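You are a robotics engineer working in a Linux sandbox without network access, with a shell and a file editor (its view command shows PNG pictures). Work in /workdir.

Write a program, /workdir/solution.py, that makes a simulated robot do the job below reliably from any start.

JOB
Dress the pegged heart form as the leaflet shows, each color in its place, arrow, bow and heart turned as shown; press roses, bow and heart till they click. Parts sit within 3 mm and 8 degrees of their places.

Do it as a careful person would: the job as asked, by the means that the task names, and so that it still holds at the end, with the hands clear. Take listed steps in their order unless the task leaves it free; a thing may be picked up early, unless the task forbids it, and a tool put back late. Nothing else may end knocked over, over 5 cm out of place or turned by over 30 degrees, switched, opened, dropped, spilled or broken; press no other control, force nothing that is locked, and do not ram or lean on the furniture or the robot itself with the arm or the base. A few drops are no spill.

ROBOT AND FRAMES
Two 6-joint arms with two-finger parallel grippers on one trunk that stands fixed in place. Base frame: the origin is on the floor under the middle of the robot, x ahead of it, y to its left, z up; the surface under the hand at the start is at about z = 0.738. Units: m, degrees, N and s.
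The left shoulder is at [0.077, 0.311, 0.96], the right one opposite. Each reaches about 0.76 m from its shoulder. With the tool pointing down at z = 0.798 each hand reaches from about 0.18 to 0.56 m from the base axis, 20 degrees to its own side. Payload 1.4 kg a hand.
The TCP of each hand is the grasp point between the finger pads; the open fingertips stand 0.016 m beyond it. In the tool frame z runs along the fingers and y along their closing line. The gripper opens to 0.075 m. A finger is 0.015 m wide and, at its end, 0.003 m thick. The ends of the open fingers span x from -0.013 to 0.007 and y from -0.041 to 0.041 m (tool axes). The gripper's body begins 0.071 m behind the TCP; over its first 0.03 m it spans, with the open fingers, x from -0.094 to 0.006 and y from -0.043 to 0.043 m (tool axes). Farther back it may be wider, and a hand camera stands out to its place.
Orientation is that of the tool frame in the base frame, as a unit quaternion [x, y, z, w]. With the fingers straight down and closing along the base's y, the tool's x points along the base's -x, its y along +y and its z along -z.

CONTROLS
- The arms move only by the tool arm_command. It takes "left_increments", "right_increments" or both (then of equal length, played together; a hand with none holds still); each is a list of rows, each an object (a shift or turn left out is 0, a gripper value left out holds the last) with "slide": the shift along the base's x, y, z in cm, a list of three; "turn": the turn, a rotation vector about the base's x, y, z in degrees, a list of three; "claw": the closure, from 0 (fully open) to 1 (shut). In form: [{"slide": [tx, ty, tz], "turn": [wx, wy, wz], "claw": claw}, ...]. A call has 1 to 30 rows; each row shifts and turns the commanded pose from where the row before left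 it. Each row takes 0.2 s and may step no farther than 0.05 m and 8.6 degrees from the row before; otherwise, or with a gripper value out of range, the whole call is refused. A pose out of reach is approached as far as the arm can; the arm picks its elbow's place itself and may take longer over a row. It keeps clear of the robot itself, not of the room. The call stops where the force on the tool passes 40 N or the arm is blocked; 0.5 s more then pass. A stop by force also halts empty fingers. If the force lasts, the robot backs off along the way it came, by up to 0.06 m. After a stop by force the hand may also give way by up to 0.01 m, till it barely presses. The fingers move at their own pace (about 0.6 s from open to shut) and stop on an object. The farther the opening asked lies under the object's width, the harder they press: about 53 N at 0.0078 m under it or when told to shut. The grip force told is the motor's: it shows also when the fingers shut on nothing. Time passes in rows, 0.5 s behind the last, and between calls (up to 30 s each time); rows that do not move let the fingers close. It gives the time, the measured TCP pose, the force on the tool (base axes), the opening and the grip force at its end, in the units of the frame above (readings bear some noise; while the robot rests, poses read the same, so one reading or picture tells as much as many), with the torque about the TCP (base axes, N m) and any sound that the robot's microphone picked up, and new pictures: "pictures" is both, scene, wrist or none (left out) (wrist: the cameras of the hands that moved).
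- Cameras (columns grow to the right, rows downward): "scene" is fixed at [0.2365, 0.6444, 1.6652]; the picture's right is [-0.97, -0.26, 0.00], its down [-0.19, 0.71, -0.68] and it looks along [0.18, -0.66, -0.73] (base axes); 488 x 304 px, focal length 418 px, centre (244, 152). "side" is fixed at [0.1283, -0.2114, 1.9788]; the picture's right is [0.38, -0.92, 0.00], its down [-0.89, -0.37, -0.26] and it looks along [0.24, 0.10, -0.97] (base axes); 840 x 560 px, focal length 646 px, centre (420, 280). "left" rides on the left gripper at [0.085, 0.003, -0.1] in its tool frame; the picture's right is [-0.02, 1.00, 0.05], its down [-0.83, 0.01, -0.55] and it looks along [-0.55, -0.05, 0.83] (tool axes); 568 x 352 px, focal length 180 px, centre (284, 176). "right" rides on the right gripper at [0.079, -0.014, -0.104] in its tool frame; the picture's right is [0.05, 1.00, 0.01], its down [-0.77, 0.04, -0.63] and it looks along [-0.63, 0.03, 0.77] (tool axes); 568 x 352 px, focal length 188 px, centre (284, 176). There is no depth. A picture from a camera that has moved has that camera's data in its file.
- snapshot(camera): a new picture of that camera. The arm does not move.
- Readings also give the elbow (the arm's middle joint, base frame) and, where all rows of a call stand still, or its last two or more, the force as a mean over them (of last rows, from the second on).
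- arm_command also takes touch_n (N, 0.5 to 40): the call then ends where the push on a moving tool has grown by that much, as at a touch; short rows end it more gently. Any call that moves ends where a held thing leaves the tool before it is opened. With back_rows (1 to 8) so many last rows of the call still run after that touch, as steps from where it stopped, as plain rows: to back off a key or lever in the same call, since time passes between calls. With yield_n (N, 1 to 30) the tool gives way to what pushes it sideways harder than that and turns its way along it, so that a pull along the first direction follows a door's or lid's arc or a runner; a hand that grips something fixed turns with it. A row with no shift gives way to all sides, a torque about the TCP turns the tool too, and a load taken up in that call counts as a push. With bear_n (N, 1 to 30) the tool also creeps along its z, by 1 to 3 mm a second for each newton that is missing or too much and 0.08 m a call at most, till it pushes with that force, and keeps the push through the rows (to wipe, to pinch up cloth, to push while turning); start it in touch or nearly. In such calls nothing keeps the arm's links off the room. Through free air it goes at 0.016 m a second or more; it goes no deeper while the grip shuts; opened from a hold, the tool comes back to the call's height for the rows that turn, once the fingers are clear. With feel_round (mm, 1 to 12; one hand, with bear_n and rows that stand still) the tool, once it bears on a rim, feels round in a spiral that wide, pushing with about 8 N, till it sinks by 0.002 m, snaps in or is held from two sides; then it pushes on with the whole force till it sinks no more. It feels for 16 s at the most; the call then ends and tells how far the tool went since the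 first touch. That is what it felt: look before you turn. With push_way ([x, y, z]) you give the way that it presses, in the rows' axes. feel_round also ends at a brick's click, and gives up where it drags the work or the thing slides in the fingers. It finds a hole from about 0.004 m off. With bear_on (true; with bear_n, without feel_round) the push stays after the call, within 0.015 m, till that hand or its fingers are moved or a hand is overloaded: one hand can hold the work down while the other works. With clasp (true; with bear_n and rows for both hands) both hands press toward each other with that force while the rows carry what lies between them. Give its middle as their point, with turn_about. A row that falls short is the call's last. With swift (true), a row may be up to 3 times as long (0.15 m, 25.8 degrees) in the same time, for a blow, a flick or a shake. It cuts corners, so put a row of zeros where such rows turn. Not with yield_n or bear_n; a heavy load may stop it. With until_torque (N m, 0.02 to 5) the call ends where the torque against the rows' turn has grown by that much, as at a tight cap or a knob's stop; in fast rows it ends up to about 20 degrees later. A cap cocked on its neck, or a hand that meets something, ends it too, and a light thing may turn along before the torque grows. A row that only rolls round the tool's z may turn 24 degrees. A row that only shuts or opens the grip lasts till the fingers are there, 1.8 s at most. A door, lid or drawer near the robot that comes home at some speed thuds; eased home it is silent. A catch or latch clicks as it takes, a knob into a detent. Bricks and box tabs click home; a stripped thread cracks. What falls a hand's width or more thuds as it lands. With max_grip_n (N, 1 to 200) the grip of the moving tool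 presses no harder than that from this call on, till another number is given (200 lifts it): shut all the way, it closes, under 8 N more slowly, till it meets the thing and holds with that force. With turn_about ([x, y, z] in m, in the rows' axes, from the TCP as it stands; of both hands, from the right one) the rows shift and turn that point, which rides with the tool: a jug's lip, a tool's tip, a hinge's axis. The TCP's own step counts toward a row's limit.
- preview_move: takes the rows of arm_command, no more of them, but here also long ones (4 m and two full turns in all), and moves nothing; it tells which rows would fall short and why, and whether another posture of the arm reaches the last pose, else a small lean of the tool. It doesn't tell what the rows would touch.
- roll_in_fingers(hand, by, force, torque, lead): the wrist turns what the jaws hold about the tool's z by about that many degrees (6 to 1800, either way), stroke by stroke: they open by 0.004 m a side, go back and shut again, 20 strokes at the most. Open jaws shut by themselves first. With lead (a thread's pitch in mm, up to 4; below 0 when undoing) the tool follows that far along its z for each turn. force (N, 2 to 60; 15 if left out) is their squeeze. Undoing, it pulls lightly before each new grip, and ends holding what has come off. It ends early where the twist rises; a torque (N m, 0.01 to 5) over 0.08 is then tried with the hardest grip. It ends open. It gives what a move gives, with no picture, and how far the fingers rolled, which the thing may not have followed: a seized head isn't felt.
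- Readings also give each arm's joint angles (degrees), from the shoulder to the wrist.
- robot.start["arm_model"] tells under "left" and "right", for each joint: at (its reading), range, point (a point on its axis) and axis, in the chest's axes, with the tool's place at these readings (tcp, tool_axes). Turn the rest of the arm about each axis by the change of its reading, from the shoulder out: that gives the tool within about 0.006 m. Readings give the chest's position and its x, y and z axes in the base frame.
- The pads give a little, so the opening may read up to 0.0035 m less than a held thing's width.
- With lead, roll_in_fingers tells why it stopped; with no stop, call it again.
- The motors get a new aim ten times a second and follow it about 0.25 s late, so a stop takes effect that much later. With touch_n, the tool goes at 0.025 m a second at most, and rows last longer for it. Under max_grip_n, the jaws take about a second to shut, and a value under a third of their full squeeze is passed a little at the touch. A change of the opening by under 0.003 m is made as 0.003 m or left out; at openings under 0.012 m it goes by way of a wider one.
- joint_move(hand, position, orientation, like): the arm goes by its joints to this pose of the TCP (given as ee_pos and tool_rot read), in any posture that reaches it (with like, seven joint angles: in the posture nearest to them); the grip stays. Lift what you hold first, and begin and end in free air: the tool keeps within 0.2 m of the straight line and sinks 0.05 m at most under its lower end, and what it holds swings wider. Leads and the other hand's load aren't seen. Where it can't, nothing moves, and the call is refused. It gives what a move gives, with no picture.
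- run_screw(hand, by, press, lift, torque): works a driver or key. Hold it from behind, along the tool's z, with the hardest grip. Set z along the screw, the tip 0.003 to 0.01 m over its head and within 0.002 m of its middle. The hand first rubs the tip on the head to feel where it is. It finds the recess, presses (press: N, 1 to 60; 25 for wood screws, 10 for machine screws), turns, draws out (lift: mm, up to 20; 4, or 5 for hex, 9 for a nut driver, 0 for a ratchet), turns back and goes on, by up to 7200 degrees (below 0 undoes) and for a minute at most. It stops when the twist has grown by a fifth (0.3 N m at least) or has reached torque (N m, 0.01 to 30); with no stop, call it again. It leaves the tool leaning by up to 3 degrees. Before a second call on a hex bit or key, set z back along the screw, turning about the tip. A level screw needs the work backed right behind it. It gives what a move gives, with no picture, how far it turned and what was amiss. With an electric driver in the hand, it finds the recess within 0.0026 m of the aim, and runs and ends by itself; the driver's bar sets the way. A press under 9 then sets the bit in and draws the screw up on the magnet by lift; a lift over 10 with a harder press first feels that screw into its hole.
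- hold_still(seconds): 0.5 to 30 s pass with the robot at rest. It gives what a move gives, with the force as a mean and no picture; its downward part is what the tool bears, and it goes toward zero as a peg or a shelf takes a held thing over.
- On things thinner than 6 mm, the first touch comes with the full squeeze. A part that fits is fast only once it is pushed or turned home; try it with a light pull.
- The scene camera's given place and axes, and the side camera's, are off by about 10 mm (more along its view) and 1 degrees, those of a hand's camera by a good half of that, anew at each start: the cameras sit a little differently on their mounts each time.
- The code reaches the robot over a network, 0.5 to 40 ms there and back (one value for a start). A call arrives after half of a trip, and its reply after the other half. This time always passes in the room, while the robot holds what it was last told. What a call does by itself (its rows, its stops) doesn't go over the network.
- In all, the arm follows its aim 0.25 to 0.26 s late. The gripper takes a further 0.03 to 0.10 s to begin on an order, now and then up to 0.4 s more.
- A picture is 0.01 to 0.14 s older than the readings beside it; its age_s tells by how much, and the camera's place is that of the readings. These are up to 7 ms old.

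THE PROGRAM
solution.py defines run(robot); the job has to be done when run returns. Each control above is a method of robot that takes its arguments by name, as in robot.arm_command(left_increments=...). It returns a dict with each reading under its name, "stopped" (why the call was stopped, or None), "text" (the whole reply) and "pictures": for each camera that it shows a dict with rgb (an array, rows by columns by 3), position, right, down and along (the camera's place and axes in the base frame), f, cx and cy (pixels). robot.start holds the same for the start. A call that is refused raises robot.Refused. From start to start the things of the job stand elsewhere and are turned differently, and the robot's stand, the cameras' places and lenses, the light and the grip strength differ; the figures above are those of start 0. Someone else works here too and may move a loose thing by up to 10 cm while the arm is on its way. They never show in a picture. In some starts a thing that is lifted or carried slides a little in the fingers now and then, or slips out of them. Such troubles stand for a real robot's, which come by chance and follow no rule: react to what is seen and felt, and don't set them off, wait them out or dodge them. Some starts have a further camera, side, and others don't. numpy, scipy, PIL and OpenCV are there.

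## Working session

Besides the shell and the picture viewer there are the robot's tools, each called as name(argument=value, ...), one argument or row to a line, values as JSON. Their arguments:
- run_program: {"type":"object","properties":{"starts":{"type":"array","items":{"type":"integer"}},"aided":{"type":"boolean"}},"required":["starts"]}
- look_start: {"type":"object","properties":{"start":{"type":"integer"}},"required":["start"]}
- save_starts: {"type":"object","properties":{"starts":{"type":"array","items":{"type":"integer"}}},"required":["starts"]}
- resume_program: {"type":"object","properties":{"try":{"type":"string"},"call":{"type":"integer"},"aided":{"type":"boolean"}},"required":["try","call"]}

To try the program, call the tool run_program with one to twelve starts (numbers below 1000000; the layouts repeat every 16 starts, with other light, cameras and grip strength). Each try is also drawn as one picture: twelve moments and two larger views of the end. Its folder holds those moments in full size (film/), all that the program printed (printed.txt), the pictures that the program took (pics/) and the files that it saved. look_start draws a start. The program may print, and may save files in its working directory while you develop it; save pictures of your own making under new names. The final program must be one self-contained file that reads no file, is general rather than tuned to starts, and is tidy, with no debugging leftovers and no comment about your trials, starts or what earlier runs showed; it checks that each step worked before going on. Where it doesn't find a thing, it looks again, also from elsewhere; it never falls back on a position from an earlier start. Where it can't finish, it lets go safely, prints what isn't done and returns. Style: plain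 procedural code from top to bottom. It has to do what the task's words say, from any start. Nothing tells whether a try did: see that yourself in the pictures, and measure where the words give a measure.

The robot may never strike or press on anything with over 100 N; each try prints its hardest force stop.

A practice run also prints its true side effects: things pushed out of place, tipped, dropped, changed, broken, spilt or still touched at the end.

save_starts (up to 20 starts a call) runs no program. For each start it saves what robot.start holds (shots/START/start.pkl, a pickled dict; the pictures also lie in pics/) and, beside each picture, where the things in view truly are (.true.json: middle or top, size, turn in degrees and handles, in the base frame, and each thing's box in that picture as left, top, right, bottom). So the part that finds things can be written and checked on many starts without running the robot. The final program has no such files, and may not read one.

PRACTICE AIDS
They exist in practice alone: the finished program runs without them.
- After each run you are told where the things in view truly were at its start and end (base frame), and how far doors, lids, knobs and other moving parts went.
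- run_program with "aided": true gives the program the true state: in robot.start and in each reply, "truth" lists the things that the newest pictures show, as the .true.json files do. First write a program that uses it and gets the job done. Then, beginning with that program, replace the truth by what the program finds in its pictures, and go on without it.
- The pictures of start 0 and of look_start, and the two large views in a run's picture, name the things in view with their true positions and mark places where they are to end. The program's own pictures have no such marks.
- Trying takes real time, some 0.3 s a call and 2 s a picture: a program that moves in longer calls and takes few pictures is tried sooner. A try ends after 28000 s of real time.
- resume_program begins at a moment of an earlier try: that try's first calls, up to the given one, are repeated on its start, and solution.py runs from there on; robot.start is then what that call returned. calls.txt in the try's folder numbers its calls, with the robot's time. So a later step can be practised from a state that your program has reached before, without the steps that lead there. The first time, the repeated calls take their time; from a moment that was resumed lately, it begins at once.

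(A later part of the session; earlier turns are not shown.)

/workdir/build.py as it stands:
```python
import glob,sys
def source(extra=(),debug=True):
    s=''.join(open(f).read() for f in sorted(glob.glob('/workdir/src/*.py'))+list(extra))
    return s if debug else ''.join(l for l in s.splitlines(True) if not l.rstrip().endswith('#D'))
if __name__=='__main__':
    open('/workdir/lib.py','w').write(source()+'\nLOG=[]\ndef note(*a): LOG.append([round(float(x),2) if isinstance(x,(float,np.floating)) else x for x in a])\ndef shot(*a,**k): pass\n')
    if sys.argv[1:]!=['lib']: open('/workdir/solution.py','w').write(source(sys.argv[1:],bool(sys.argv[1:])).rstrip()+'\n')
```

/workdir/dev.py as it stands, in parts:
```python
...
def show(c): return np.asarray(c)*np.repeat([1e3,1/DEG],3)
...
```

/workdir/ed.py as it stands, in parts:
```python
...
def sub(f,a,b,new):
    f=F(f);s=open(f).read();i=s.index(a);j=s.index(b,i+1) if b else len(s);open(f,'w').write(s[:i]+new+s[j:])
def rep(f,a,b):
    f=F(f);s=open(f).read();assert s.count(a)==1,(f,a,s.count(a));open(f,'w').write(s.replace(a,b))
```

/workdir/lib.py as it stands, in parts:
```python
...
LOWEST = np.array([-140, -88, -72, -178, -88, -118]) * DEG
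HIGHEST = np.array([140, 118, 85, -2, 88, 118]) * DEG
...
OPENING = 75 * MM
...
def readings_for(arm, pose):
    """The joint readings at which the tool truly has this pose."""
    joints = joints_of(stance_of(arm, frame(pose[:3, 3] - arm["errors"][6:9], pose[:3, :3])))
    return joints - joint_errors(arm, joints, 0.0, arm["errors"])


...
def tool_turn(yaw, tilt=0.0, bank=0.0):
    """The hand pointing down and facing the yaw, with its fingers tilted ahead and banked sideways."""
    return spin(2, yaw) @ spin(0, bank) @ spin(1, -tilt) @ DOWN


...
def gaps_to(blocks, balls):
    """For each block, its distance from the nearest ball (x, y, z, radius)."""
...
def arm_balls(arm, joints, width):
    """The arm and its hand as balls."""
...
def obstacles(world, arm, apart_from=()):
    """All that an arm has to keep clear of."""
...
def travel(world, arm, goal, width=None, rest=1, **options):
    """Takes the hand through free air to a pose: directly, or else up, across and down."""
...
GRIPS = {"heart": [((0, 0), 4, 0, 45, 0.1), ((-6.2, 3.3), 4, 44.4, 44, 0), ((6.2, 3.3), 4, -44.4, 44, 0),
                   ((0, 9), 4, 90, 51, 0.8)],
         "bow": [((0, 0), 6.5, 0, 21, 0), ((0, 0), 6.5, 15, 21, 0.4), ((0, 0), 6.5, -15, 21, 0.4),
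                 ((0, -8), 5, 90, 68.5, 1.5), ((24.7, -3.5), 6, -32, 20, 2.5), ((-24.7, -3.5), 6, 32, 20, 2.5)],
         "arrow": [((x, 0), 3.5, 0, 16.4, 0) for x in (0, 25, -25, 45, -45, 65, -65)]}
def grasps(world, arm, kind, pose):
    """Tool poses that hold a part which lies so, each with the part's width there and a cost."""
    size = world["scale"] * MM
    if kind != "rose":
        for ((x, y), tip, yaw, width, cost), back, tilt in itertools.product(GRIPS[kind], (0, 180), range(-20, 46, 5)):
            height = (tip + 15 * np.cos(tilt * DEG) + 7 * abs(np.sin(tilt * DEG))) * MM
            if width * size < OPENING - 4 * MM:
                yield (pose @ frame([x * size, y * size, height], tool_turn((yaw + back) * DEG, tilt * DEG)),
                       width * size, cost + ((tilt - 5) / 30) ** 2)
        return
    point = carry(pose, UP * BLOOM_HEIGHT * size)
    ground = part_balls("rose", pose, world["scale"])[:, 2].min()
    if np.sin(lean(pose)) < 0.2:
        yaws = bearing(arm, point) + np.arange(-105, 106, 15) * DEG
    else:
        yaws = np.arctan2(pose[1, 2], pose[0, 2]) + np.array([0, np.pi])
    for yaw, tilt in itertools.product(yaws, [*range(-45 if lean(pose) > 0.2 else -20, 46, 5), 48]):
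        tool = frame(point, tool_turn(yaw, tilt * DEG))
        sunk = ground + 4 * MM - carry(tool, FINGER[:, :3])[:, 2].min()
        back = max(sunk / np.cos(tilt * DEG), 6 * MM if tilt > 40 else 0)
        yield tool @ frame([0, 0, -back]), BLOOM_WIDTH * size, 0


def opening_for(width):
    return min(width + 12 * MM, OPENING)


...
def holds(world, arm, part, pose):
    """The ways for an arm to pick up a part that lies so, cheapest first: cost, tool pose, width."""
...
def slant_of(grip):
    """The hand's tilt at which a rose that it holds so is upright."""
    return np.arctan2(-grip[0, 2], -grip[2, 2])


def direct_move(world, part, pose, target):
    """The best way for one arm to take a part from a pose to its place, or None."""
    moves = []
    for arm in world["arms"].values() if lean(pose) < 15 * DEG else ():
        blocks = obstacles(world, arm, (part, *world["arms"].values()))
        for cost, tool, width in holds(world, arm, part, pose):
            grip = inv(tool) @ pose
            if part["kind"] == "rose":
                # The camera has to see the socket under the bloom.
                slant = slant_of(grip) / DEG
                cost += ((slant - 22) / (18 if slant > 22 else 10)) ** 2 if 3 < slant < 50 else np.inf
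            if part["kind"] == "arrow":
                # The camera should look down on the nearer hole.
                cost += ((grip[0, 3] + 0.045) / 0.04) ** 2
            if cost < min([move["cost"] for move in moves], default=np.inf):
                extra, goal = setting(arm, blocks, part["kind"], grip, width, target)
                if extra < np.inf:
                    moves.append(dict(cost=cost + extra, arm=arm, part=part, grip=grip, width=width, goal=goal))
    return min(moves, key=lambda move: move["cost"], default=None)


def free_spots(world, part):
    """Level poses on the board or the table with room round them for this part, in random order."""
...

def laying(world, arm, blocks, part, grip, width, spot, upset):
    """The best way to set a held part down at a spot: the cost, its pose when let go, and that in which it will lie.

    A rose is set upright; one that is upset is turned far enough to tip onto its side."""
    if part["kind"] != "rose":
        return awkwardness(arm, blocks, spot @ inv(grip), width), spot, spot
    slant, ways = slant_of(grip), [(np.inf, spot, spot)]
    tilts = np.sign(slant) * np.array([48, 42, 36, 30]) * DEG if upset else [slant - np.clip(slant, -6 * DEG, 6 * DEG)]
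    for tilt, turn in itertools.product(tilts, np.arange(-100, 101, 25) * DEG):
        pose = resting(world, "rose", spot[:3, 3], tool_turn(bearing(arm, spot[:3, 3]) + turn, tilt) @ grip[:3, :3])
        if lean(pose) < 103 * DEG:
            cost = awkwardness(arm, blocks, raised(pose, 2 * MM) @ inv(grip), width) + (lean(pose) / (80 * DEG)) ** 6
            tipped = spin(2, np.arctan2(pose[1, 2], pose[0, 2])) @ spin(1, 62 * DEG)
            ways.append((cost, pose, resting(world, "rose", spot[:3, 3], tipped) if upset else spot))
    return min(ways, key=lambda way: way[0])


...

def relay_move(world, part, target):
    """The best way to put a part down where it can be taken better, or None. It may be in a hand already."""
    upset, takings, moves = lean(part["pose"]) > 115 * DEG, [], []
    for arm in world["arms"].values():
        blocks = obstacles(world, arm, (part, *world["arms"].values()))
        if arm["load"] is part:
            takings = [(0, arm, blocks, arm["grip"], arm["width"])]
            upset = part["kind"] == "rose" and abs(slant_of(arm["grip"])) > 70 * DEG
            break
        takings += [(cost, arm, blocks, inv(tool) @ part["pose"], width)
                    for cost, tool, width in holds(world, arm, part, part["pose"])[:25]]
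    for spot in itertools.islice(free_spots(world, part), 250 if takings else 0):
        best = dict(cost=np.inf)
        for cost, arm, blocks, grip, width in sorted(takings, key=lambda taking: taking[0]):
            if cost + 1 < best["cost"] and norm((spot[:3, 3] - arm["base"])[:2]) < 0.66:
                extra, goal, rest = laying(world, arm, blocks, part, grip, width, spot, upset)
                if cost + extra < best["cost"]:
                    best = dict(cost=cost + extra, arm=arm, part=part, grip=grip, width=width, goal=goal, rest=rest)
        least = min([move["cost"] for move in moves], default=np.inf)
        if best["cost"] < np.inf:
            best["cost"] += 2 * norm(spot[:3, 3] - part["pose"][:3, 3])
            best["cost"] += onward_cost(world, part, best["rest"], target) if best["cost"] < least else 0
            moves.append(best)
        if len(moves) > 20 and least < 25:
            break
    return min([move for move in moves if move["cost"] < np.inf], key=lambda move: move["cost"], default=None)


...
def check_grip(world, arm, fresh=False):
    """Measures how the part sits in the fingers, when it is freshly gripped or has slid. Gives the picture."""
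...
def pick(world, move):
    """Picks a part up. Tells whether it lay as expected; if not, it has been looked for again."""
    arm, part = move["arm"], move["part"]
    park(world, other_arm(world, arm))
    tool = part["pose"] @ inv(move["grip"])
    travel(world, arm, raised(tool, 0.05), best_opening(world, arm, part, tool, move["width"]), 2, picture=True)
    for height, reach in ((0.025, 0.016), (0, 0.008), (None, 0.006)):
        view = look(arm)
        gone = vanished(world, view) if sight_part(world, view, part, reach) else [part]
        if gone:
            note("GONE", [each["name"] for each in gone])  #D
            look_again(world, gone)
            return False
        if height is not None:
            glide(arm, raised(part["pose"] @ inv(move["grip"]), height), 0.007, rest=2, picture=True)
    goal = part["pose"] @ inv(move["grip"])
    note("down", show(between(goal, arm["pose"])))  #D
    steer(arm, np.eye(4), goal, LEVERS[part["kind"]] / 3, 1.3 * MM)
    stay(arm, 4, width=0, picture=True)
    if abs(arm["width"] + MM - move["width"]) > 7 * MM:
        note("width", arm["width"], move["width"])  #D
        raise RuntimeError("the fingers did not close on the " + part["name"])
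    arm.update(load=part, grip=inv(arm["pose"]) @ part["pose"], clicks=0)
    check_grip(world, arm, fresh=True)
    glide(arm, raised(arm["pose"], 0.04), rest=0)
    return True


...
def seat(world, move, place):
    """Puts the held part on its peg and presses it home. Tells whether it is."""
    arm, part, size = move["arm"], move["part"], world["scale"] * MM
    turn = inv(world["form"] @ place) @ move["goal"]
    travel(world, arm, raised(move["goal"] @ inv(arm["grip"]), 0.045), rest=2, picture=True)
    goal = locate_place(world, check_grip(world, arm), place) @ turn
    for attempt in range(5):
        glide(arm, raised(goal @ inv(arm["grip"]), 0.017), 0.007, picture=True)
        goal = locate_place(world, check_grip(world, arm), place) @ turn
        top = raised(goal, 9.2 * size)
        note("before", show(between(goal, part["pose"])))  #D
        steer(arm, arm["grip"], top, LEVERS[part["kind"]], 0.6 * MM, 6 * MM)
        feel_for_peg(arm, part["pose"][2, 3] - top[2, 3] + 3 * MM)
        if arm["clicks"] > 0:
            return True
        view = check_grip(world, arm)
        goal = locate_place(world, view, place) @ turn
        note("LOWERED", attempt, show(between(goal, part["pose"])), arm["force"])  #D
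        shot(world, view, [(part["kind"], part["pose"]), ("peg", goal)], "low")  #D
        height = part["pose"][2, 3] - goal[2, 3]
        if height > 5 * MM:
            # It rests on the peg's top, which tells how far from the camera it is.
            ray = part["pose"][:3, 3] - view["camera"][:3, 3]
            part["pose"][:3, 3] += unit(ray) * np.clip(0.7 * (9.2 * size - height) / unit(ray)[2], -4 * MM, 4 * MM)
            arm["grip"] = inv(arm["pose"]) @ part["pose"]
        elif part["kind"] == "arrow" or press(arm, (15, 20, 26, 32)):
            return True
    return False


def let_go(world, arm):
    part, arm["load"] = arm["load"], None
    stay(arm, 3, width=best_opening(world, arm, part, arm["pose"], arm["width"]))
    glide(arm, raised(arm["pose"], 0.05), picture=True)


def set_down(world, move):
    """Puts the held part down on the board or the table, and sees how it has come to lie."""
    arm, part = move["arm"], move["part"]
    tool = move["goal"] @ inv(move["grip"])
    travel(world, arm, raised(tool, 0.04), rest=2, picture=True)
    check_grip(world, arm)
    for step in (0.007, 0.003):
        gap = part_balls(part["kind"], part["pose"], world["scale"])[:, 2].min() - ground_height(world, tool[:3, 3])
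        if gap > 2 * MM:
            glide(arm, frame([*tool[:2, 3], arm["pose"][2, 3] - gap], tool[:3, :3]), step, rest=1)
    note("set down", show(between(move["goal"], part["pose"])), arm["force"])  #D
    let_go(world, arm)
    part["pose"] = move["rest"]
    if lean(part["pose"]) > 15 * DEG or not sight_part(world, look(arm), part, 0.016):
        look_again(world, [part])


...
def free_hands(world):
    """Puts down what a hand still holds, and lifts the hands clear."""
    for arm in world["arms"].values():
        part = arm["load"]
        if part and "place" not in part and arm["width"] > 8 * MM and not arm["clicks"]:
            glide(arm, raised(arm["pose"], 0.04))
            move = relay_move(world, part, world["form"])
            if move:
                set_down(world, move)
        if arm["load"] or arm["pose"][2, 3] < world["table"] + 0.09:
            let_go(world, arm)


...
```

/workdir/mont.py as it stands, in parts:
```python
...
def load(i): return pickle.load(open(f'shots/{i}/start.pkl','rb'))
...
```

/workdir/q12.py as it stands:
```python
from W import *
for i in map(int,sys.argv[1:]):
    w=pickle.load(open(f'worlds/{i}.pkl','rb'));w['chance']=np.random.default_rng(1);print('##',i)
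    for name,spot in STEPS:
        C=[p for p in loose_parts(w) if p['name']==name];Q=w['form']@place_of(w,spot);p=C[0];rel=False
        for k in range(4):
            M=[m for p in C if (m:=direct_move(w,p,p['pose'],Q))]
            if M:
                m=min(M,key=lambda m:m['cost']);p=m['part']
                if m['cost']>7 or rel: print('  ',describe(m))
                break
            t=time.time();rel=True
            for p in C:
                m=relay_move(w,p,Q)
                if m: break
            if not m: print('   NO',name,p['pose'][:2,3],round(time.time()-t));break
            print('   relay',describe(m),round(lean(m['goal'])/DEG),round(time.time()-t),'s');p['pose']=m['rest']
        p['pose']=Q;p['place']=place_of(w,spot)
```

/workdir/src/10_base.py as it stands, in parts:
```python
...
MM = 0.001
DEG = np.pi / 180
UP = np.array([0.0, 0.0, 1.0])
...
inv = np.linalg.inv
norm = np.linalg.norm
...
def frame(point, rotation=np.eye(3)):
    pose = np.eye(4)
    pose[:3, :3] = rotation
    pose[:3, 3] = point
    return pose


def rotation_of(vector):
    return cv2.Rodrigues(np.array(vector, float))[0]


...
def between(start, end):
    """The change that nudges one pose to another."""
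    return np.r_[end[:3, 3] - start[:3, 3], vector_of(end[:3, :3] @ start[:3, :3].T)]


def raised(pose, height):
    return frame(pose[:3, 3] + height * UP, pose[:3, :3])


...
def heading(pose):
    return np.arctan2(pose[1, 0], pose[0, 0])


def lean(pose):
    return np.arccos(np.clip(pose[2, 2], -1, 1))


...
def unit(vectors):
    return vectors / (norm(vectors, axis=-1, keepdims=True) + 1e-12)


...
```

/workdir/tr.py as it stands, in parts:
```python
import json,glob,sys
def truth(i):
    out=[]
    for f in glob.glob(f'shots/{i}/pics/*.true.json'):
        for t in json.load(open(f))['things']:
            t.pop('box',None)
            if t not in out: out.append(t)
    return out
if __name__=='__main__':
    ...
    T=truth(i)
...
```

```bash
cd /workdir && python3 build.py lib && python3 tr.py 6 && ls shots/6/pics && cat W.py | head -30; cat m.py
```

```text
== 6 11 roses [0.048, 0.048, 0.041] x 0.252 0.62 y 0.099 0.335 tilts []
    form [0.503, -0.092, 0.757] -75.0  | arrow [0.619, -0.456, 0.752] 53.0  | bow [0.608, -0.3, 0.75] -97.0  | heart [0.406, -0.295, 0.749] -1.0  | board [0.49, -0.103, 0.737] -77.0 
000_left.json
000_left.png
000_left.true.json
000_right.json
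000_right.png
000_right.true.json
000_scene.json
000_scene.png
000_scene.true.json
000_side.json
000_side.png
000_side.true.json
from lib import *
import pickle,time,sys,glob
from tr import truth
from m import mont
np.set_printoptions(precision=2,suppress=True,linewidth=200)
src=open('dev.py').read();exec(src[src.index('def describe'):src.index('_shots=')]);exec(src[src.index('def show'):src.index('def true_tilt')])
import lib;lib.show=show;lib.true_tilt=lambda *a:0;lib.describe=describe
def W(i,gt=True):
    w=pickle.load(open(f'/workdir/runs/{"015" if i<8 else "016"}_start{i}/w0.pkl','rb'))
    if gt: w['truth']=truth_parts(w,truth(i))
    return w
def WB(i):
    w=W(i)
    for a in w['arms'].values(): balance_colours(w,a,w['views'])
    return w
COL=dict(red=(255,0,0),pink=(0,-130,200),pale=(255,255,0),teal=(0,255,255),socket=(0,255,0),ground=(70,90,70),board=(-30,-50,50))
def classes(v): return np.uint8(np.clip(sum(material(v,k)[...,None]*c for k,c in COL.items()),0,255))
def WB(i):
    w=W(i)
    for a in w['arms'].values(): balance_colours(w,a,w['views'])
    for v in w['views']: place_view(v,w['arms'][v['hand']])
    return w
def WP(i):
    w=WB(i);w.update({k:v for k,v in pickle.load(open(f'worlds/{i}.pkl','rb')).items() if k not in('views','arms','truth')});return w
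import sys,numpy as np,cv2
from PIL import Image
def mont(ims,cols,out,scale=1.0):
    ims=[np.array(Image.open(i).convert('RGB')) if isinstance(i,str) else i for i in ims]
    ims=[np.dstack([i]*3) if i.ndim==2 else i for i in ims]
    if scale!=1: ims=[cv2.resize(i,None,fx=scale,fy=scale,interpolation=cv2.INTER_CUBIC if scale>1 else cv2.INTER_AREA) for i in ims]
    h=max(i.shape[0] for i in ims);w=max(i.shape[1] for i in ims)
    rows=(len(ims)+cols-1)//cols
    o=np.zeros((rows*h,cols*w,3),np.uint8)
    for k,i in enumerate(ims): o[k//cols*h:k//cols*h+i.shape[0],k%cols*w:k%cols*w+i.shape[1]]=i
    Image.fromarray(o).save(out)
if __name__=='__main__':
    mont(sys.argv[3:],int(sys.argv[1]),'/workdir/v/m.png',float(sys.argv[2]))
```

View /workdir/shots/6/pics/000_side.png

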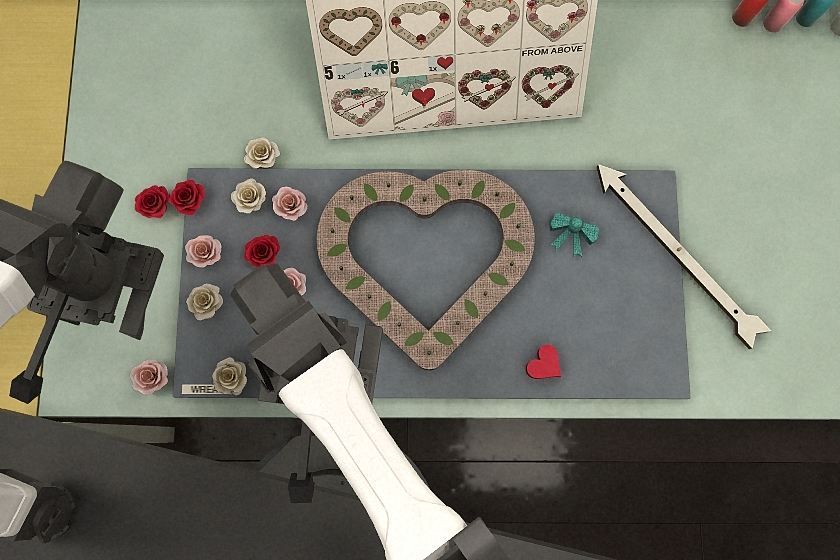

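```bash
cd /workdir && cat > q21.py <<'X'
from W import *
w=pickle.load(open(f'worlds/6.pkl','rb'))
p=[p for p in w['parts'] if p['kind']=='arrow'][0]
print(p['pose'][:3,3],heading(p['pose'])/DEG,lean(p['pose'])/DEG,w['table'],w['board'],w['leaflet'][:3,3],heading(w['leaflet'])/DEG)
arm=w['arms']['right']
blocks=obstacles(w,arm,(p,*w['arms'].values()))
for tool,width,c in grasps(w,arm,'arrow',p['pose']):
    j=readings_for(arm,tool);room=(np.minimum(j-LOWEST,HIGHEST-j))/DEG
    g=gaps_to(blocks,arm_balls(arm,j,opening_for(width)))
    if room.min()>-3: print((inv(p['pose'])@tool)[:3,3]/MM,round(np.degrees(np.arcsin(-tool[2,0]))),room,g.min()/MM,g.argmin())
X
python3 q21.py
```

```text
[ 0.62 -0.46  0.74] 54.40525514521425 2.7440721591582244 0.7348623184461034 0.7435623184461034 [ 0.75 -0.08  0.73] -70.84978388584373
```

```bash
cd /workdir && sed -i 's/room.min()>-3/room.min()>-12/' q21.py && python3 q21.py | head -40
```

```text
[ 0.62 -0.46  0.74] 54.40525514521425 2.7440721591582244 0.7348623184461034 0.7435623184461034 [ 0.75 -0.08  0.73] -70.84978388584373
[-0.    0.   19.99] -17 [131.8   29.79  -4.69   0.38  73.46  61.69] 7.4693287186590185 0
[-0.   0.  19.8] -12 [130.72  30.55  -4.69   2.3   77.74  60.05] 6.769177286912398 0
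[ 0.    0.   19.49] -7 [129.58  31.19  -4.7    4.1   82.13  58.55] 6.462490834191481 0
[-0.    0.   19.05] -2 [128.37  31.7   -4.7    5.82  86.62  57.18] 6.491429067125187 0
[-0.   0.  18.5] 3 [127.1   32.08  -4.71   7.46  84.81  55.92] 6.028807809244197 0
[-0.    0.   19.05] 8 [125.78  32.44  -4.71   8.91  80.14  54.76] 6.254738102026702 0
[ 0.    0.   19.49] 13 [124.42  32.65  -4.71  10.32  75.4   53.69] 6.669669170232262 0
[-0.   0.  19.8] 18 [123.04  32.72  -4.72  11.71  70.59  52.7 ] 7.215905441207093 0
[-0.    0.   19.99] 23 [121.63  32.63  -4.72  13.07  65.72  51.8 ] 7.838701807441617 0
[-0.    0.   20.05] 28 [120.23  32.38  -4.72  14.44  60.79  50.98] 8.488022827865315 0
[ 0.    0.   19.99] 33 [118.83  31.98  -4.72  15.82  55.82  50.24] 9.12031688892545 0
[-0.   0.  19.8] 38 [117.45  31.42  -4.72  17.24  50.81  49.59] 9.70016495445447 0
[-0.    0.   19.49] 43 [116.11  30.7   -4.72  18.71  45.77  49.04] 10.201619561879038 0
[ 0.    0.   19.06] 48 [114.82  29.82  -4.73  20.26  40.72  48.6 ] 10.60898602631266 0
[-0.    0.   19.99] -23 [113.67  29.16  -4.71  13.3   64.94  12.75] 10.30353913874471 0
[-0.   0.  19.8] -18 [114.91  30.06  -4.71  11.85  69.93  11.78] 9.889235988478683 0
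[ 0.    0.   19.49] -13 [116.21  30.81  -4.71  10.37  74.89  10.7 ] 9.40992007325636 0
[-0.    0.   19.05] -8 [117.55  31.41  -4.71   8.86  79.81   9.53] 8.871254130569328 0
[-0.   0.  18.5] -3 [118.94  31.86  -4.71   7.3   84.68   8.26] 8.29072512544704 0
[-0.    0.   19.05] 2 [120.33  32.27  -4.7    5.54  86.51   6.86] 8.194103429858046 0
[ 0.    0.   19.49] 7 [121.74  32.53  -4.7    3.7   81.76   5.34] 7.326496803032545 0
[-0.   0.  19.8] 12 [123.14  32.61  -4.7    1.75  77.11   3.66] 6.505024241498014 0
[-0.    0.   19.99] 17 [124.52  32.54  -4.69  -0.32  72.55   1.81] 5.78920617160994 0
[-0.    0.   20.05] 22 [125.87  32.31  -4.69  -2.56  68.1   -0.24] 5.246589200440188 0
[ 0.    0.   19.99] 27 [127.19  31.92  -4.68  -4.98  63.78  -2.51] 4.951762358460288 0
[-0.   0.  19.8] 32 [128.45  31.38  -4.68  -7.63  59.6   -5.05] 4.9857859643297475 0
[-0.    0.   19.49] 37 [129.66  30.69  -4.67 -10.54  55.6   -7.89] 5.4361075438230655 0
[26.64  0.   19.99] -17 [133.92  29.85  -4.69  -0.25  73.77  63.87] 8.141297432318172 0
[26.64  0.   19.8 ] -12 [132.89  30.6   -4.69   1.83  77.96  62.24] 7.316912945441012 0
[26.64  0.   19.49] -7 [131.79  31.24  -4.7    3.8   82.26  60.77] 6.92460997801847 0
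[26.64  0.   19.05] -2 [130.63  31.75  -4.7    5.69  86.65  59.44] 6.906287410491485 0
[26.64  0.   18.5 ] 3 [129.41  32.12  -4.71   7.51  84.85  58.22] 6.433456300807716 0
[26.64  0.   19.05] 8 [128.13  32.48  -4.71   9.17  80.27  57.12] 6.665286473016008 0
[26.64  0.   19.49] 13 [126.82  32.7   -4.71  10.79  75.6   56.12] 7.119987881301637 0
[26.64  0.   19.8 ] 18 [125.48  32.77  -4.72  12.39  70.86  55.23] 7.7358696480553935 0
[26.64  0.   19.99] 23 [124.11  32.68  -4.72  14.    66.05  54.44] 8.45296189103506 0
[26.64  0.   20.05] 28 [122.75  32.44  -4.72  15.63  61.18  53.76] 9.214784738992842 0
[26.64  0.   19.99] 33 [121.39  32.04  -4.72  17.31  56.26  53.19] 9.970164639824363 0
[26.64  0.   19.8 ] 38 [120.04  31.48  -4.73  19.06  51.31  52.75] 10.674938372296383 0Traceback (most recent call last):
  File "/workdir/q21.py", line 10, in <module>
    if room.min()>-12: print((inv(p['pose'])@tool)[:3,3]/MM,round(np.degrees(np.arcsin(-tool[2,0]))),room,g.min()/MM,g.argmin())
                       ~~~~~^^^^^^^^^^^^^^^^^^^^^^^^^^^^^^^^^^^^^^^^^^^^^^^^^^^^^^^^^^^^^^^^^^^^^^^^^^^^^^^^^^^^^^^^^^^^^^^^^^^^
BrokenPipeError: [Errno 32] Broken pipe
```

```bash
cd /workdir && cat > /tmp/e.py <<'X'
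from ed import *
rep('60','''        for ((x, y), tip, yaw, width, cost), back, tilt in itertools.product(GRIPS[kind], (0, 180), range(-20, 46, 5)):
            height = (tip + 15 * np.cos(tilt * DEG) + 7 * abs(np.sin(tilt * DEG))) * MM
            if width * size < OPENING - 4 * MM:
                yield (pose @ frame([x * size, y * size, height], tool_turn((yaw + back) * DEG, tilt * DEG)),
                       width * size, cost + ((tilt - 5) / 30) ** 2)
''','''        for ((x, y), tip, yaw, width, cost), back, tilt, bank in itertools.product(
                GRIPS[kind], (0, 180), np.arange(-20, 46, 5) * DEG, np.array([0, 9, -9]) * DEG):
            height = tip * MM + 7 * MM * abs(np.sin(tilt)) + width * size / 2 * abs(bank)
            turn = tool_turn((yaw + back) * DEG, tilt, bank)
            if width * size < OPENING - 4 * MM:
                middle = [x * size, y * size, height] + tool_turn((yaw + back) * DEG, 0, bank)[:, 2] * -15 * MM * np.cos(tilt)
                yield pose @ frame(middle, turn), width * size, cost + ((tilt / DEG - 5) / 30) ** 2 + 6 * (bank != 0)
''')
rep('60','''def direct_move(''','''def grip_on(kind, tool, pose):
    """How a part that lies so will sit in the fingers; a flat one turns its sides square to them."""
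    grip = inv(tool) @ pose
    if kind == "rose":
        return grip
    pivot = frame(10 * MM * UP)
    return pivot @ frame([0, 0, 0], rotation_of(np.cross(grip[:3, 2], unit(grip[:3, 2] * [1, 0, 1])))) @ inv(pivot) @ grip


def direct_move(''')
rep('60','''            grip = inv(tool) @ pose
            if part["kind"] == "rose":
                # The''','''            grip = grip_on(part["kind"], tool, pose)
            if part["kind"] == "rose":
                # The''')
rep('60','''moves.append(dict(cost=cost + extra, arm=arm, part=part, grip=grip, width=width, goal=goal))''',
'''moves.append(dict(cost=cost + extra, arm=arm, part=part, hold=inv(pose) @ tool, width=width, goal=goal))''')
sub('60','''def relay_move(''','''        least = min([move''','''def relay_move(world, part, target):
    """The best way to put a part down where it can be taken better, or None."""
    pose, takings, moves = part["pose"], [], []
    for arm in world["arms"].values():
        blocks = obstacles(world, arm, (part, *world["arms"].values()))
        takings += [(cost, arm, blocks, tool, width) for cost, tool, width in holds(world, arm, part, pose)[:25]]
    for spot in itertools.islice(free_spots(world, part), 250 if takings else 0):
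        best = dict(cost=np.inf)
        for cost, arm, blocks, tool, width in sorted(takings, key=lambda taking: taking[0]):
            if cost + 1 < best["cost"] and norm((spot[:3, 3] - arm["base"])[:2]) < 0.66:
                extra, goal, rest = laying(world, arm, blocks, part, grip_on(part["kind"], tool, pose), width, spot)
                if cost + extra < best["cost"]:
                    best = dict(cost=cost + extra, arm=arm, part=part, hold=inv(pose) @ tool, width=width, goal=goal, rest=rest)
''')
rep('60','def laying(world, arm, blocks, part, grip, width, spot, upset):','def laying(world, arm, blocks, part, grip, width, spot):')
rep('60','''    slant, ways = slant_of(grip), [(np.inf, spot, spot)]''','''    upset, slant, ways = lean(part["pose"]) > 115 * DEG, slant_of(grip), [(np.inf, spot, spot)]''')
rep('70','''    tool = part["pose"] @ inv(move["grip"])
    travel(world, arm, raised(tool, 0.05)''','''    tool = part["pose"] @ move["hold"]
    travel(world, arm, raised(tool, 0.05)''')
rep('70','''raised(part["pose"] @ inv(move["grip"]), height)''','''raised(part["pose"] @ move["hold"], height)''')
rep('70','''    goal = part["pose"] @ inv(move["grip"])
''','''    goal = part["pose"] @ move["hold"]
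''')
rep('70','''    arm.update(load=part, grip=inv(arm["pose"]) @ part["pose"], clicks=0)''','''    arm.update(load=part, grip=grip_on(part["kind"], arm["pose"], part["pose"]), origin=part["pose"], clicks=0)''')
sub('70','''def set_down(''','''    check_grip(world, arm)
    for step in''','''def set_down(world, arm, goal, rest):
    """Lets the held part go at a pose on the board or the table, and sees whether it comes to rest as expected."""
    part, tool = arm["load"], goal @ inv(arm["grip"])
    travel(world, arm, raised(tool, 0.04), rest=2, picture=True)
''')
rep('70','''show(between(move["goal"], part["pose"])), arm["force"])  #D
    let_go(world, arm)
    part["pose"] = move["rest"]''','''show(between(goal, part["pose"])), arm["force"])  #D
    let_go(world, arm)
    part["pose"] = rest''')
rep('80','''                set_down(world, move)
            return''','''                set_down(world, move["arm"], move["goal"], move["rest"])
            return''')
rep('80','''            move = relay_move(world, part, world["form"])
            if move:
                set_down(world, move)
''','''            set_down(world, arm, arm["origin"], arm["origin"])
''')
X
python3 /tmp/e.py 2>&1 | tail -3; cp /tmp/e.py ./e_tmp.py; cat ed.py
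```

```text
import glob
def F(f): return glob.glob(f'/workdir/src/{f}*')[0] if f[0].isdigit() else '/workdir/'+f
def sub(f,a,b,new):
    f=F(f);s=open(f).read();i=s.index(a);j=s.index(b,i+1) if b else len(s);open(f,'w').write(s[:i]+new+s[j:])
def rep(f,a,b):
    f=F(f);s=open(f).read();assert s.count(a)==1,(f,a,s.count(a));open(f,'w').write(s.replace(a,b))
```

```bash
cd /workdir && rm e_tmp.py; grep -n 'hold"\]\|grip_on\|origin' src/*.py | head -20; grep -n "m\['grip'\]" dev.py
```

```text
src/10_base.py:54:    """The pose shifted along, and turned about its own origin round, the base axes."""
src/60_plan.py:93:def grip_on(kind, tool, pose):
src/60_plan.py:108:            grip = grip_on(part["kind"], tool, pose)
src/60_plan.py:177:                extra, goal, rest = laying(world, arm, blocks, part, grip_on(part["kind"], tool, pose), width, spot)
src/70_handle.py:62:    tool = part["pose"] @ move["hold"]
src/70_handle.py:72:            glide(arm, raised(part["pose"] @ move["hold"], height), 0.007, rest=2, picture=True)
src/70_handle.py:73:    goal = part["pose"] @ move["hold"]
src/70_handle.py:80:    arm.update(load=part, grip=grip_on(part["kind"], arm["pose"], part["pose"]), origin=part["pose"], clicks=0)
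src/80_job.py:51:            set_down(world, arm, arm["origin"], arm["origin"])
36:    a=m['arm'];T=m['part']['pose']@inv(m['grip']);U=m['goal']@inv(m['grip'])
37:    return f"{m['part']['name']} {m['part']['pose'][:2,3]*100} {a['name'][0].upper()} tilt{np.degrees(np.arcsin(-T[2,0])):.0f}>{np.degrees(np.arcsin(-U[2,0])):.0f} roll{readings_for(a,T)[5]/DEG:.0f}>{readings_for(a,U)[5]/DEG:.0f}"+(f" w{m['width']/MM:.0f} x{inv(m['grip'])[0,3]/MM:.0f} bank{np.degrees(np.arcsin(T[2,1])):.0f}" if m['part']['kind']!='rose' else '')+f" ={m['cost']:.1f}"
```

```bash
cd /workdir && python3 - <<'X'
from ed import *
rep('dev.py',"a=m['arm'];T=m['part']['pose']@inv(m['grip']);","a=m['arm'];T=m['part']['pose']@m['hold'];m=dict(m,grip=grip_on(m['part']['kind'],T,m['part']['pose']));")
X
python3 build.py lib && (time python3 q12.py 6) 2>&1 | tail; python3 build.py dev.py
```

```text
## 6
   arrow [ 62.1  -45.74] R tilt13>10 roll68>-81 w17 x-48 bank-9 =7.7
   relay bow [ 62.23 -29.78] R tilt35>35 roll66>20 w22 x0 bank0 =45.6 0 19 s
   relay bow [40.43 12.22] L tilt5>5 roll-57>-35 w22 x0 bank0 =40.0 0 32 s
   relay bow [34.7  1.9] L tilt5>5 roll-35>-55 w22 x-0 bank0 =38.5 0 25 s
   relay bow [52.28 16.77] L tilt5>5 roll-55>-47 w22 x0 bank0 =38.2 0 23 s

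real	1m46.233s
user	1m46.271s
sys	0m0.052s
```

run_program(
  starts=[0,1,2,4,5,7,8,9],
  aided=true,
)

```text
start 0: the program ran to its end; ended at 1261 s after 559 calls; force stops 0; side effects: none; picture: runs/020_start0/film.png
truly, at the start (base frame, m): pegged heart form middle [0.439, -0.225, 0.761], turned -104.0 degrees; cupid arrow middle [0.414, -0.603, 0.757], turned -45.0 degrees; pop-on rose middle [0.673, 0.02, 0.757], turned -16.0 degrees; pop-on rose middle [0.517, 0.12, 0.765], turned 49.0 degrees; pop-on rose middle [0.466, 0.075, 0.765], turned -39.0 degrees; pop-on rose middle [0.307, -0.019, 0.765], turned 101.0 degrees; pop-on rose middle [0.58, 0.139, 0.765], turned 92.0 degrees; pop-on rose middle [0.509, 0.004, 0.765], turned 112.0 degrees; pop-on rose middle [0.447, 0.154, 0.765], turned -172.0 degrees; pop-on rose middle [0.367, 0.056, 0.765], turned -142.0 degrees; pop-on rose middle [0.469, 0.23, 0.757], turned -117.0 degrees; pop-on rose middle [0.568, -0.017, 0.765], turned -125.0 degrees; pop-on rose middle [0.376, 0.142, 0.765], turned -144.0 degrees; ribbon bow middle [0.468, -0.448, 0.755], turned -119.0 degrees; pop-on heart middle [0.368, -0.436, 0.754], turned 29.0 degrees; wreath project board middle [0.436, -0.214, 0.743], turned -99.0 degrees
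truly, at the end (base frame, m): pegged heart form middle [0.441, -0.226, 0.761], turned -104.0 degrees; cupid arrow middle [0.441, -0.251, 0.776], turned -80.0 degrees; pop-on rose middle [0.329, -0.198, 0.784], turned -46.0 degrees; pop-on rose middle [0.47, -0.115, 0.784], turned 25.0 degrees; pop-on rose middle [0.414, -0.337, 0.784], turned -104.0 degrees; pop-on rose middle [0.513, -0.347, 0.784], turned 62.0 degrees; pop-on rose middle [0.375, -0.17, 0.784], turned 111.0 degrees; pop-on rose middle [0.561, -0.154, 0.784], turned 82.0 degrees; pop-on rose middle [0.357, -0.244, 0.784], turned 146.0 degrees; pop-on rose middle [0.541, -0.302, 0.784], turned -146.0 degrees; pop-on rose middle [0.523, -0.117, 0.784], turned -134.0 degrees; pop-on rose middle [0.384, -0.291, 0.784], turned 178.0 degrees; pop-on rose middle [0.565, -0.207, 0.784], turned -127.0 degrees; ribbon bow middle [0.519, -0.247, 0.774], turned -105.0 degrees; pop-on heart middle [0.444, -0.255, 0.784], turned -80.0 degrees; wreath project board middle [0.437, -0.214, 0.743], turned -99.0 degrees
Trying again: the fingers did not close on the red rose
Trying again: the heart does not go home

start 1: the simulator could not run this start; take another

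start 2: the program ran to its end; ended at 1434 s after 601 calls; force stops 0; side effects: none; picture: runs/020_start2/film.png
truly, at the start (base frame, m): pegged heart form middle [0.451, -0.314, 0.763], turned -99.0 degrees; cupid arrow middle [0.409, -0.663, 0.758], turned -176.0 degrees; pop-on rose middle [0.422, -0.034, 0.767], turned -70.0 degrees; pop-on rose middle [0.553, 0.107, 0.758], turned 170.0 degrees; pop-on rose middle [0.377, 0.088, 0.767], turned -112.0 degrees; pop-on rose middle [0.374, 0.012, 0.767], turned -35.0 degrees; pop-on rose middle [0.637, 0.082, 0.758], turned -11.0 degrees; pop-on rose middle [0.644, 0.034, 0.767], turned -62.0 degrees; pop-on rose middle [0.502, 0.037, 0.767], turned -155.0 degrees; pop-on rose middle [0.34, -0.094, 0.767], turned 65.0 degrees; pop-on rose middle [0.568, -0.038, 0.767], turned 137.0 degrees; pop-on rose middle [0.433, 0.038, 0.767], turned 146.0 degrees; pop-on rose middle [0.506, -0.083, 0.767], turned 133.0 degrees; ribbon bow middle [0.485, -0.543, 0.756], turned -117.0 degrees; pop-on heart middle [0.36, -0.495, 0.755], turned -82.0 degrees; wreath project board middle [0.445, -0.308, 0.743], turned -97.0 degrees
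truly, at the end (base frame, m): pegged heart form middle [0.463, -0.316, 0.763], turned -100.0 degrees; cupid arrow middle [0.467, -0.342, 0.778], turned -76.0 degrees; pop-on rose middle [0.484, -0.199, 0.787], turned -105.0 degrees; pop-on rose middle [0.345, -0.295, 0.787], turned 122.0 degrees; pop-on rose middle [0.444, -0.433, 0.787], turned 161.0 degrees; pop-on rose middle [0.547, -0.435, 0.787], turned -71.0 degrees; pop-on rose middle [0.377, -0.342, 0.787], turned -80.0 degrees; pop-on rose middle [0.391, -0.263, 0.787], turned -55.0 degrees; pop-on rose middle [0.582, -0.231, 0.787], turned 144.0 degrees; pop-on rose middle [0.573, -0.386, 0.787], turned 76.0 degrees; pop-on rose middle [0.54, -0.196, 0.787], turned 93.0 degrees; pop-on rose middle [0.41, -0.388, 0.787], turned 59.0 degrees; pop-on rose middle [0.591, -0.286, 0.787], turned 42.0 degrees; ribbon bow middle [0.545, -0.331, 0.776], turned -101.0 degrees; pop-on heart middle [0.47, -0.346, 0.787], turned -76.0 degrees; wreath project board middle [0.446, -0.308, 0.743], turned -97.0 degrees
Trying again: the pink rose does not go home

start 4: the program ran to its end; ended at 1125 s after 481 calls; force stops 0; side effects: none; picture: runs/020_start4/film.png
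truly, at the start (base frame, m): pegged heart form middle [0.383, -0.168, 0.759], turned -99.0 degrees; cupid arrow middle [0.306, -0.48, 0.754], turned 177.0 degrees; pop-on rose middle [0.298, 0.181, 0.763], turned -164.0 degrees; pop-on rose middle [0.311, 0.098, 0.763], turned -157.0 degrees; pop-on rose middle [0.606, 0.081, 0.754], turned 179.0 degrees; pop-on rose middle [0.295, 0.032, 0.763], turned -16.0 degrees; pop-on rose middle [0.536, 0.125, 0.763], turned -146.0 degrees; pop-on rose middle [0.358, 0.008, 0.763], turned -175.0 degrees; pop-on rose middle [0.384, 0.089, 0.763], turned -85.0 degrees; pop-on rose middle [0.516, 0.059, 0.763], turned 162.0 degrees; pop-on rose middle [0.476, 0.11, 0.763], turned 87.0 degrees; pop-on rose middle [0.583, 0.196, 0.754], turned -26.0 degrees; pop-on rose middle [0.431, 0.026, 0.763], turned 90.0 degrees; ribbon bow middle [0.478, -0.625, 0.744], turned -32.0 degrees; pop-on heart middle [0.257, -0.421, 0.752], turned -30.0 degrees; wreath project board middle [0.365, -0.172, 0.74], turned -100.0 degrees
truly, at the end (base frame, m): pegged heart form middle [0.386, -0.171, 0.759], turned -98.0 degrees; cupid arrow middle [0.39, -0.196, 0.773], turned -74.0 degrees; pop-on rose middle [0.403, -0.061, 0.781], turned 155.0 degrees; pop-on rose middle [0.371, -0.282, 0.781], turned 121.0 degrees; pop-on rose middle [0.274, -0.155, 0.781], turned 136.0 degrees; pop-on rose middle [0.496, -0.089, 0.781], turned -7.0 degrees; pop-on rose middle [0.317, -0.123, 0.781], turned 98.0 degrees; pop-on rose middle [0.306, -0.197, 0.781], turned 168.0 degrees; pop-on rose middle [0.468, -0.281, 0.781], turned -102.0 degrees; pop-on rose middle [0.505, -0.141, 0.781], turned -141.0 degrees; pop-on rose middle [0.338, -0.24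, 0.781], turned 48.0 degrees; pop-on rose middle [0.455, -0.057, 0.781], turned -39.0 degrees; pop-on rose middle [0.491, -0.235, 0.781], turned 102.0 degrees; ribbon bow middle [0.464, -0.184, 0.771], turned -99.0 degrees; pop-on heart middle [0.392, -0.2, 0.782], turned -74.0 degrees; wreath project board middle [0.366, -0.172, 0.74], turned -100.0 degrees

start 5: the program ran to its end; ended at 1548 s after 654 calls; force stops 0; side effects: none; picture: runs/020_start5/film.png
truly, at the start (base frame, m): pegged heart form middle [0.467, -0.124, 0.762], turned -91.0 degrees; cupid arrow middle [0.568, -0.507, 0.758], turned -151.0 degrees; pop-on rose middle [0.373, 0.176, 0.766], turned -155.0 degrees; pop-on rose middle [0.626, 0.074, 0.766], turned 64.0 degrees; pop-on rose middle [0.581, 0.243, 0.766], turned -132.0 degrees; pop-on rose middle [0.437, 0.073, 0.766], turned 70.0 degrees; pop-on rose middle [0.611, 0.195, 0.766], turned 30.0 degrees; pop-on rose middle [0.503, 0.146, 0.766], turned -11.0 degrees; pop-on rose middle [0.387, 0.288, 0.757], turned -132.0 degrees; pop-on rose middle [0.361, 0.092, 0.766], turned -58.0 degrees; pop-on rose middle [0.656, 0.289, 0.757], turned 81.0 degrees; pop-on rose middle [0.462, 0.205, 0.766], turned 44.0 degrees; pop-on rose middle [0.326, 0.208, 0.766], turned 156.0 degrees; ribbon bow middle [0.568, -0.347, 0.756], turned -107.0 degrees; pop-on heart middle [0.472, -0.325, 0.755], turned 176.0 degrees
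truly, at the end (base frame, m): pegged heart form middle [0.467, -0.123, 0.762], turned -90.0 degrees; cupid arrow middle [0.473, -0.148, 0.777], turned -65.0 degrees; pop-on rose middle [0.469, -0.239, 0.786], turned 82.0 degrees; pop-on rose middle [0.349, -0.124, 0.786], turned 18.0 degrees; pop-on rose middle [0.467, -0.007, 0.786], turned -85.0 degrees; pop-on rose middle [0.568, -0.223, 0.786], turned 80.0 degrees; pop-on rose middle [0.389, -0.162, 0.786], turned -11.0 degrees; pop-on rose middle [0.566, -0.021, 0.786], turned -19.0 degrees; pop-on rose middle [0.388, -0.084, 0.786], turned -104.0 degrees; pop-on rose middle [0.584, -0.171, 0.786], turned -48.0 degrees; pop-on rose middle [0.519, 0.005, 0.786], turned 64.0 degrees; pop-on rose middle [0.428, -0.201, 0.786], turned 5.0 degrees; pop-on rose middle [0.584, -0.072, 0.786], turned 178.0 degrees; ribbon bow middle [0.548, -0.124, 0.775], turned -90.0 degrees; pop-on heart middle [0.477, -0.151, 0.786], turned -66.0 degrees
Trying again: the bow does not go home
Trying again: the fingers did not close on the heart
Trying again: the heart does not go home

start 7: the program ran to its end; ended at 1353 s after 598 calls; force stops 0; side effects: none; picture: runs/020_start7/film.png
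truly, at the start (base frame, m): pegged heart form middle [0.48, -0.227, 0.761], turned -83.0 degrees; cupid arrow middle [0.471, -0.582, 0.757], turned -5.0 degrees; pop-on rose middle [0.343, 0.171, 0.765], turned -114.0 degrees; pop-on rose middle [0.654, 0.119, 0.757], turned -166.0 degrees; pop-on rose middle [0.426, 0.192, 0.757], turned -21.0 degrees; pop-on rose middle [0.502, 0.07, 0.765], turned 113.0 degrees; pop-on rose middle [0.316, 0.077, 0.765], turned 44.0 degrees; pop-on rose middle [0.594, 0.045, 0.765], turned 114.0 degrees; pop-on rose middle [0.445, 0.055, 0.765], turned 51.0 degrees; pop-on rose middle [0.567, 0.154, 0.765], turned 91.0 degrees; pop-on rose middle [0.519, 0.208, 0.757], turned -87.0 degrees; pop-on rose middle [0.482, 0.125, 0.765], turned 77.0 degrees; pop-on rose middle [0.505, 0.005, 0.765], turned -48.0 degrees; ribbon bow middle [0.541, -0.439, 0.757], turned -110.0 degrees; pop-on heart middle [0.363, -0.632, 0.745], turned 13.0 degrees; wreath project board middle [0.473, -0.216, 0.742], turned -90.0 degrees
truly, at the end (base frame, m): pegged heart form middle [0.483, -0.227, 0.761], turned -83.0 degrees; cupid arrow middle [0.493, -0.251, 0.777], turned -58.0 degrees; pop-on rose middle [0.499, -0.347, 0.786], turned 179.0 degrees; pop-on rose middle [0.361, -0.242, 0.786], turned 180.0 degrees; pop-on rose middle [0.468, -0.106, 0.786], turned -30.0 degrees; pop-on rose middle [0.407, -0.277, 0.786], turned 2.0 degrees; pop-on rose middle [0.6, -0.318, 0.786], turned 15.0 degrees; pop-on rose middle [0.396, -0.196, 0.786], turned 116.0 degrees; pop-on rose middle [0.574, -0.109, 0.786], turned 12.0 degrees; pop-on rose middle [0.452, -0.313, 0.786], turned 30.0 degrees; pop-on rose middle [0.522, -0.087, 0.786],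 turned -83.0 degrees; pop-on rose middle [0.598, -0.16, 0.786], turned -12.0 degrees; pop-on rose middle [0.611, -0.262, 0.786], turned -16.0 degrees; ribbon bow middle [0.567, -0.215, 0.777], turned -84.0 degrees; pop-on heart middle [0.497, -0.254, 0.786], turned -59.0 degrees; wreath project board middle [0.474, -0.216, 0.742], turned -90.0 degrees
Trying again: stopped in row 12 (right hand): the held thing left the tool; the commanded pose is now the measured one
Trying again: the heart does not go home

start 8: the simulator could not run this start; take another

start 9: the simulator could not run this start; take another
```

```bash
cd /workdir; ls runs | tail -9; for i in 1 8 9; do echo "#$i"; ls runs/020_start$i | wc -l; tail -3 runs/020_start$i/log.txt; cat runs/020_start$i/printed.txt | tail -3; done; dmesg 2>/dev/null | tail -3; cat /sys/fs/cgroup/memory.events /sys/fs/cgroup/memory.peak /sys/fs/cgroup/memory.max 2>/dev/null; df -h /workdir | tail -1
```

```text
019_start0
020_start0
020_start1
020_start2
020_start4
020_start5
020_start7
020_start8
020_start9
#1
5
[90 164] rose [(0, np.float64(1.1)), (30, np.float64(0.93)), (62, np.float64(0.94)), (105, np.float64(0.53)), (148, np.float64(0.55)), (180, np.float64(0.56)), (0, np.float64(1.1))]
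[90 164] found cream rose [43.27 12.06 75.05] 0 0 0.8968
[90 164] pinkness 1.0112
#8
5
#9
8
[94 185] sight [ 0.73 -2.38 -0.07] 0.9096 [-0.52 -2.01  1.79  0.74] 0.6392
[95 187] sight [-0.01 -0.74 -0.21] 0.9738 [ 1.16  1.67 -1.16 -0.7 ] 0.7353
[96 189] sight [0.1  0.3  0.31] 1.0967 [ 1.65  0.73 -0.63  1.06] 0.6875
/dev/vda        252G  6.2G   76G   8% /
```

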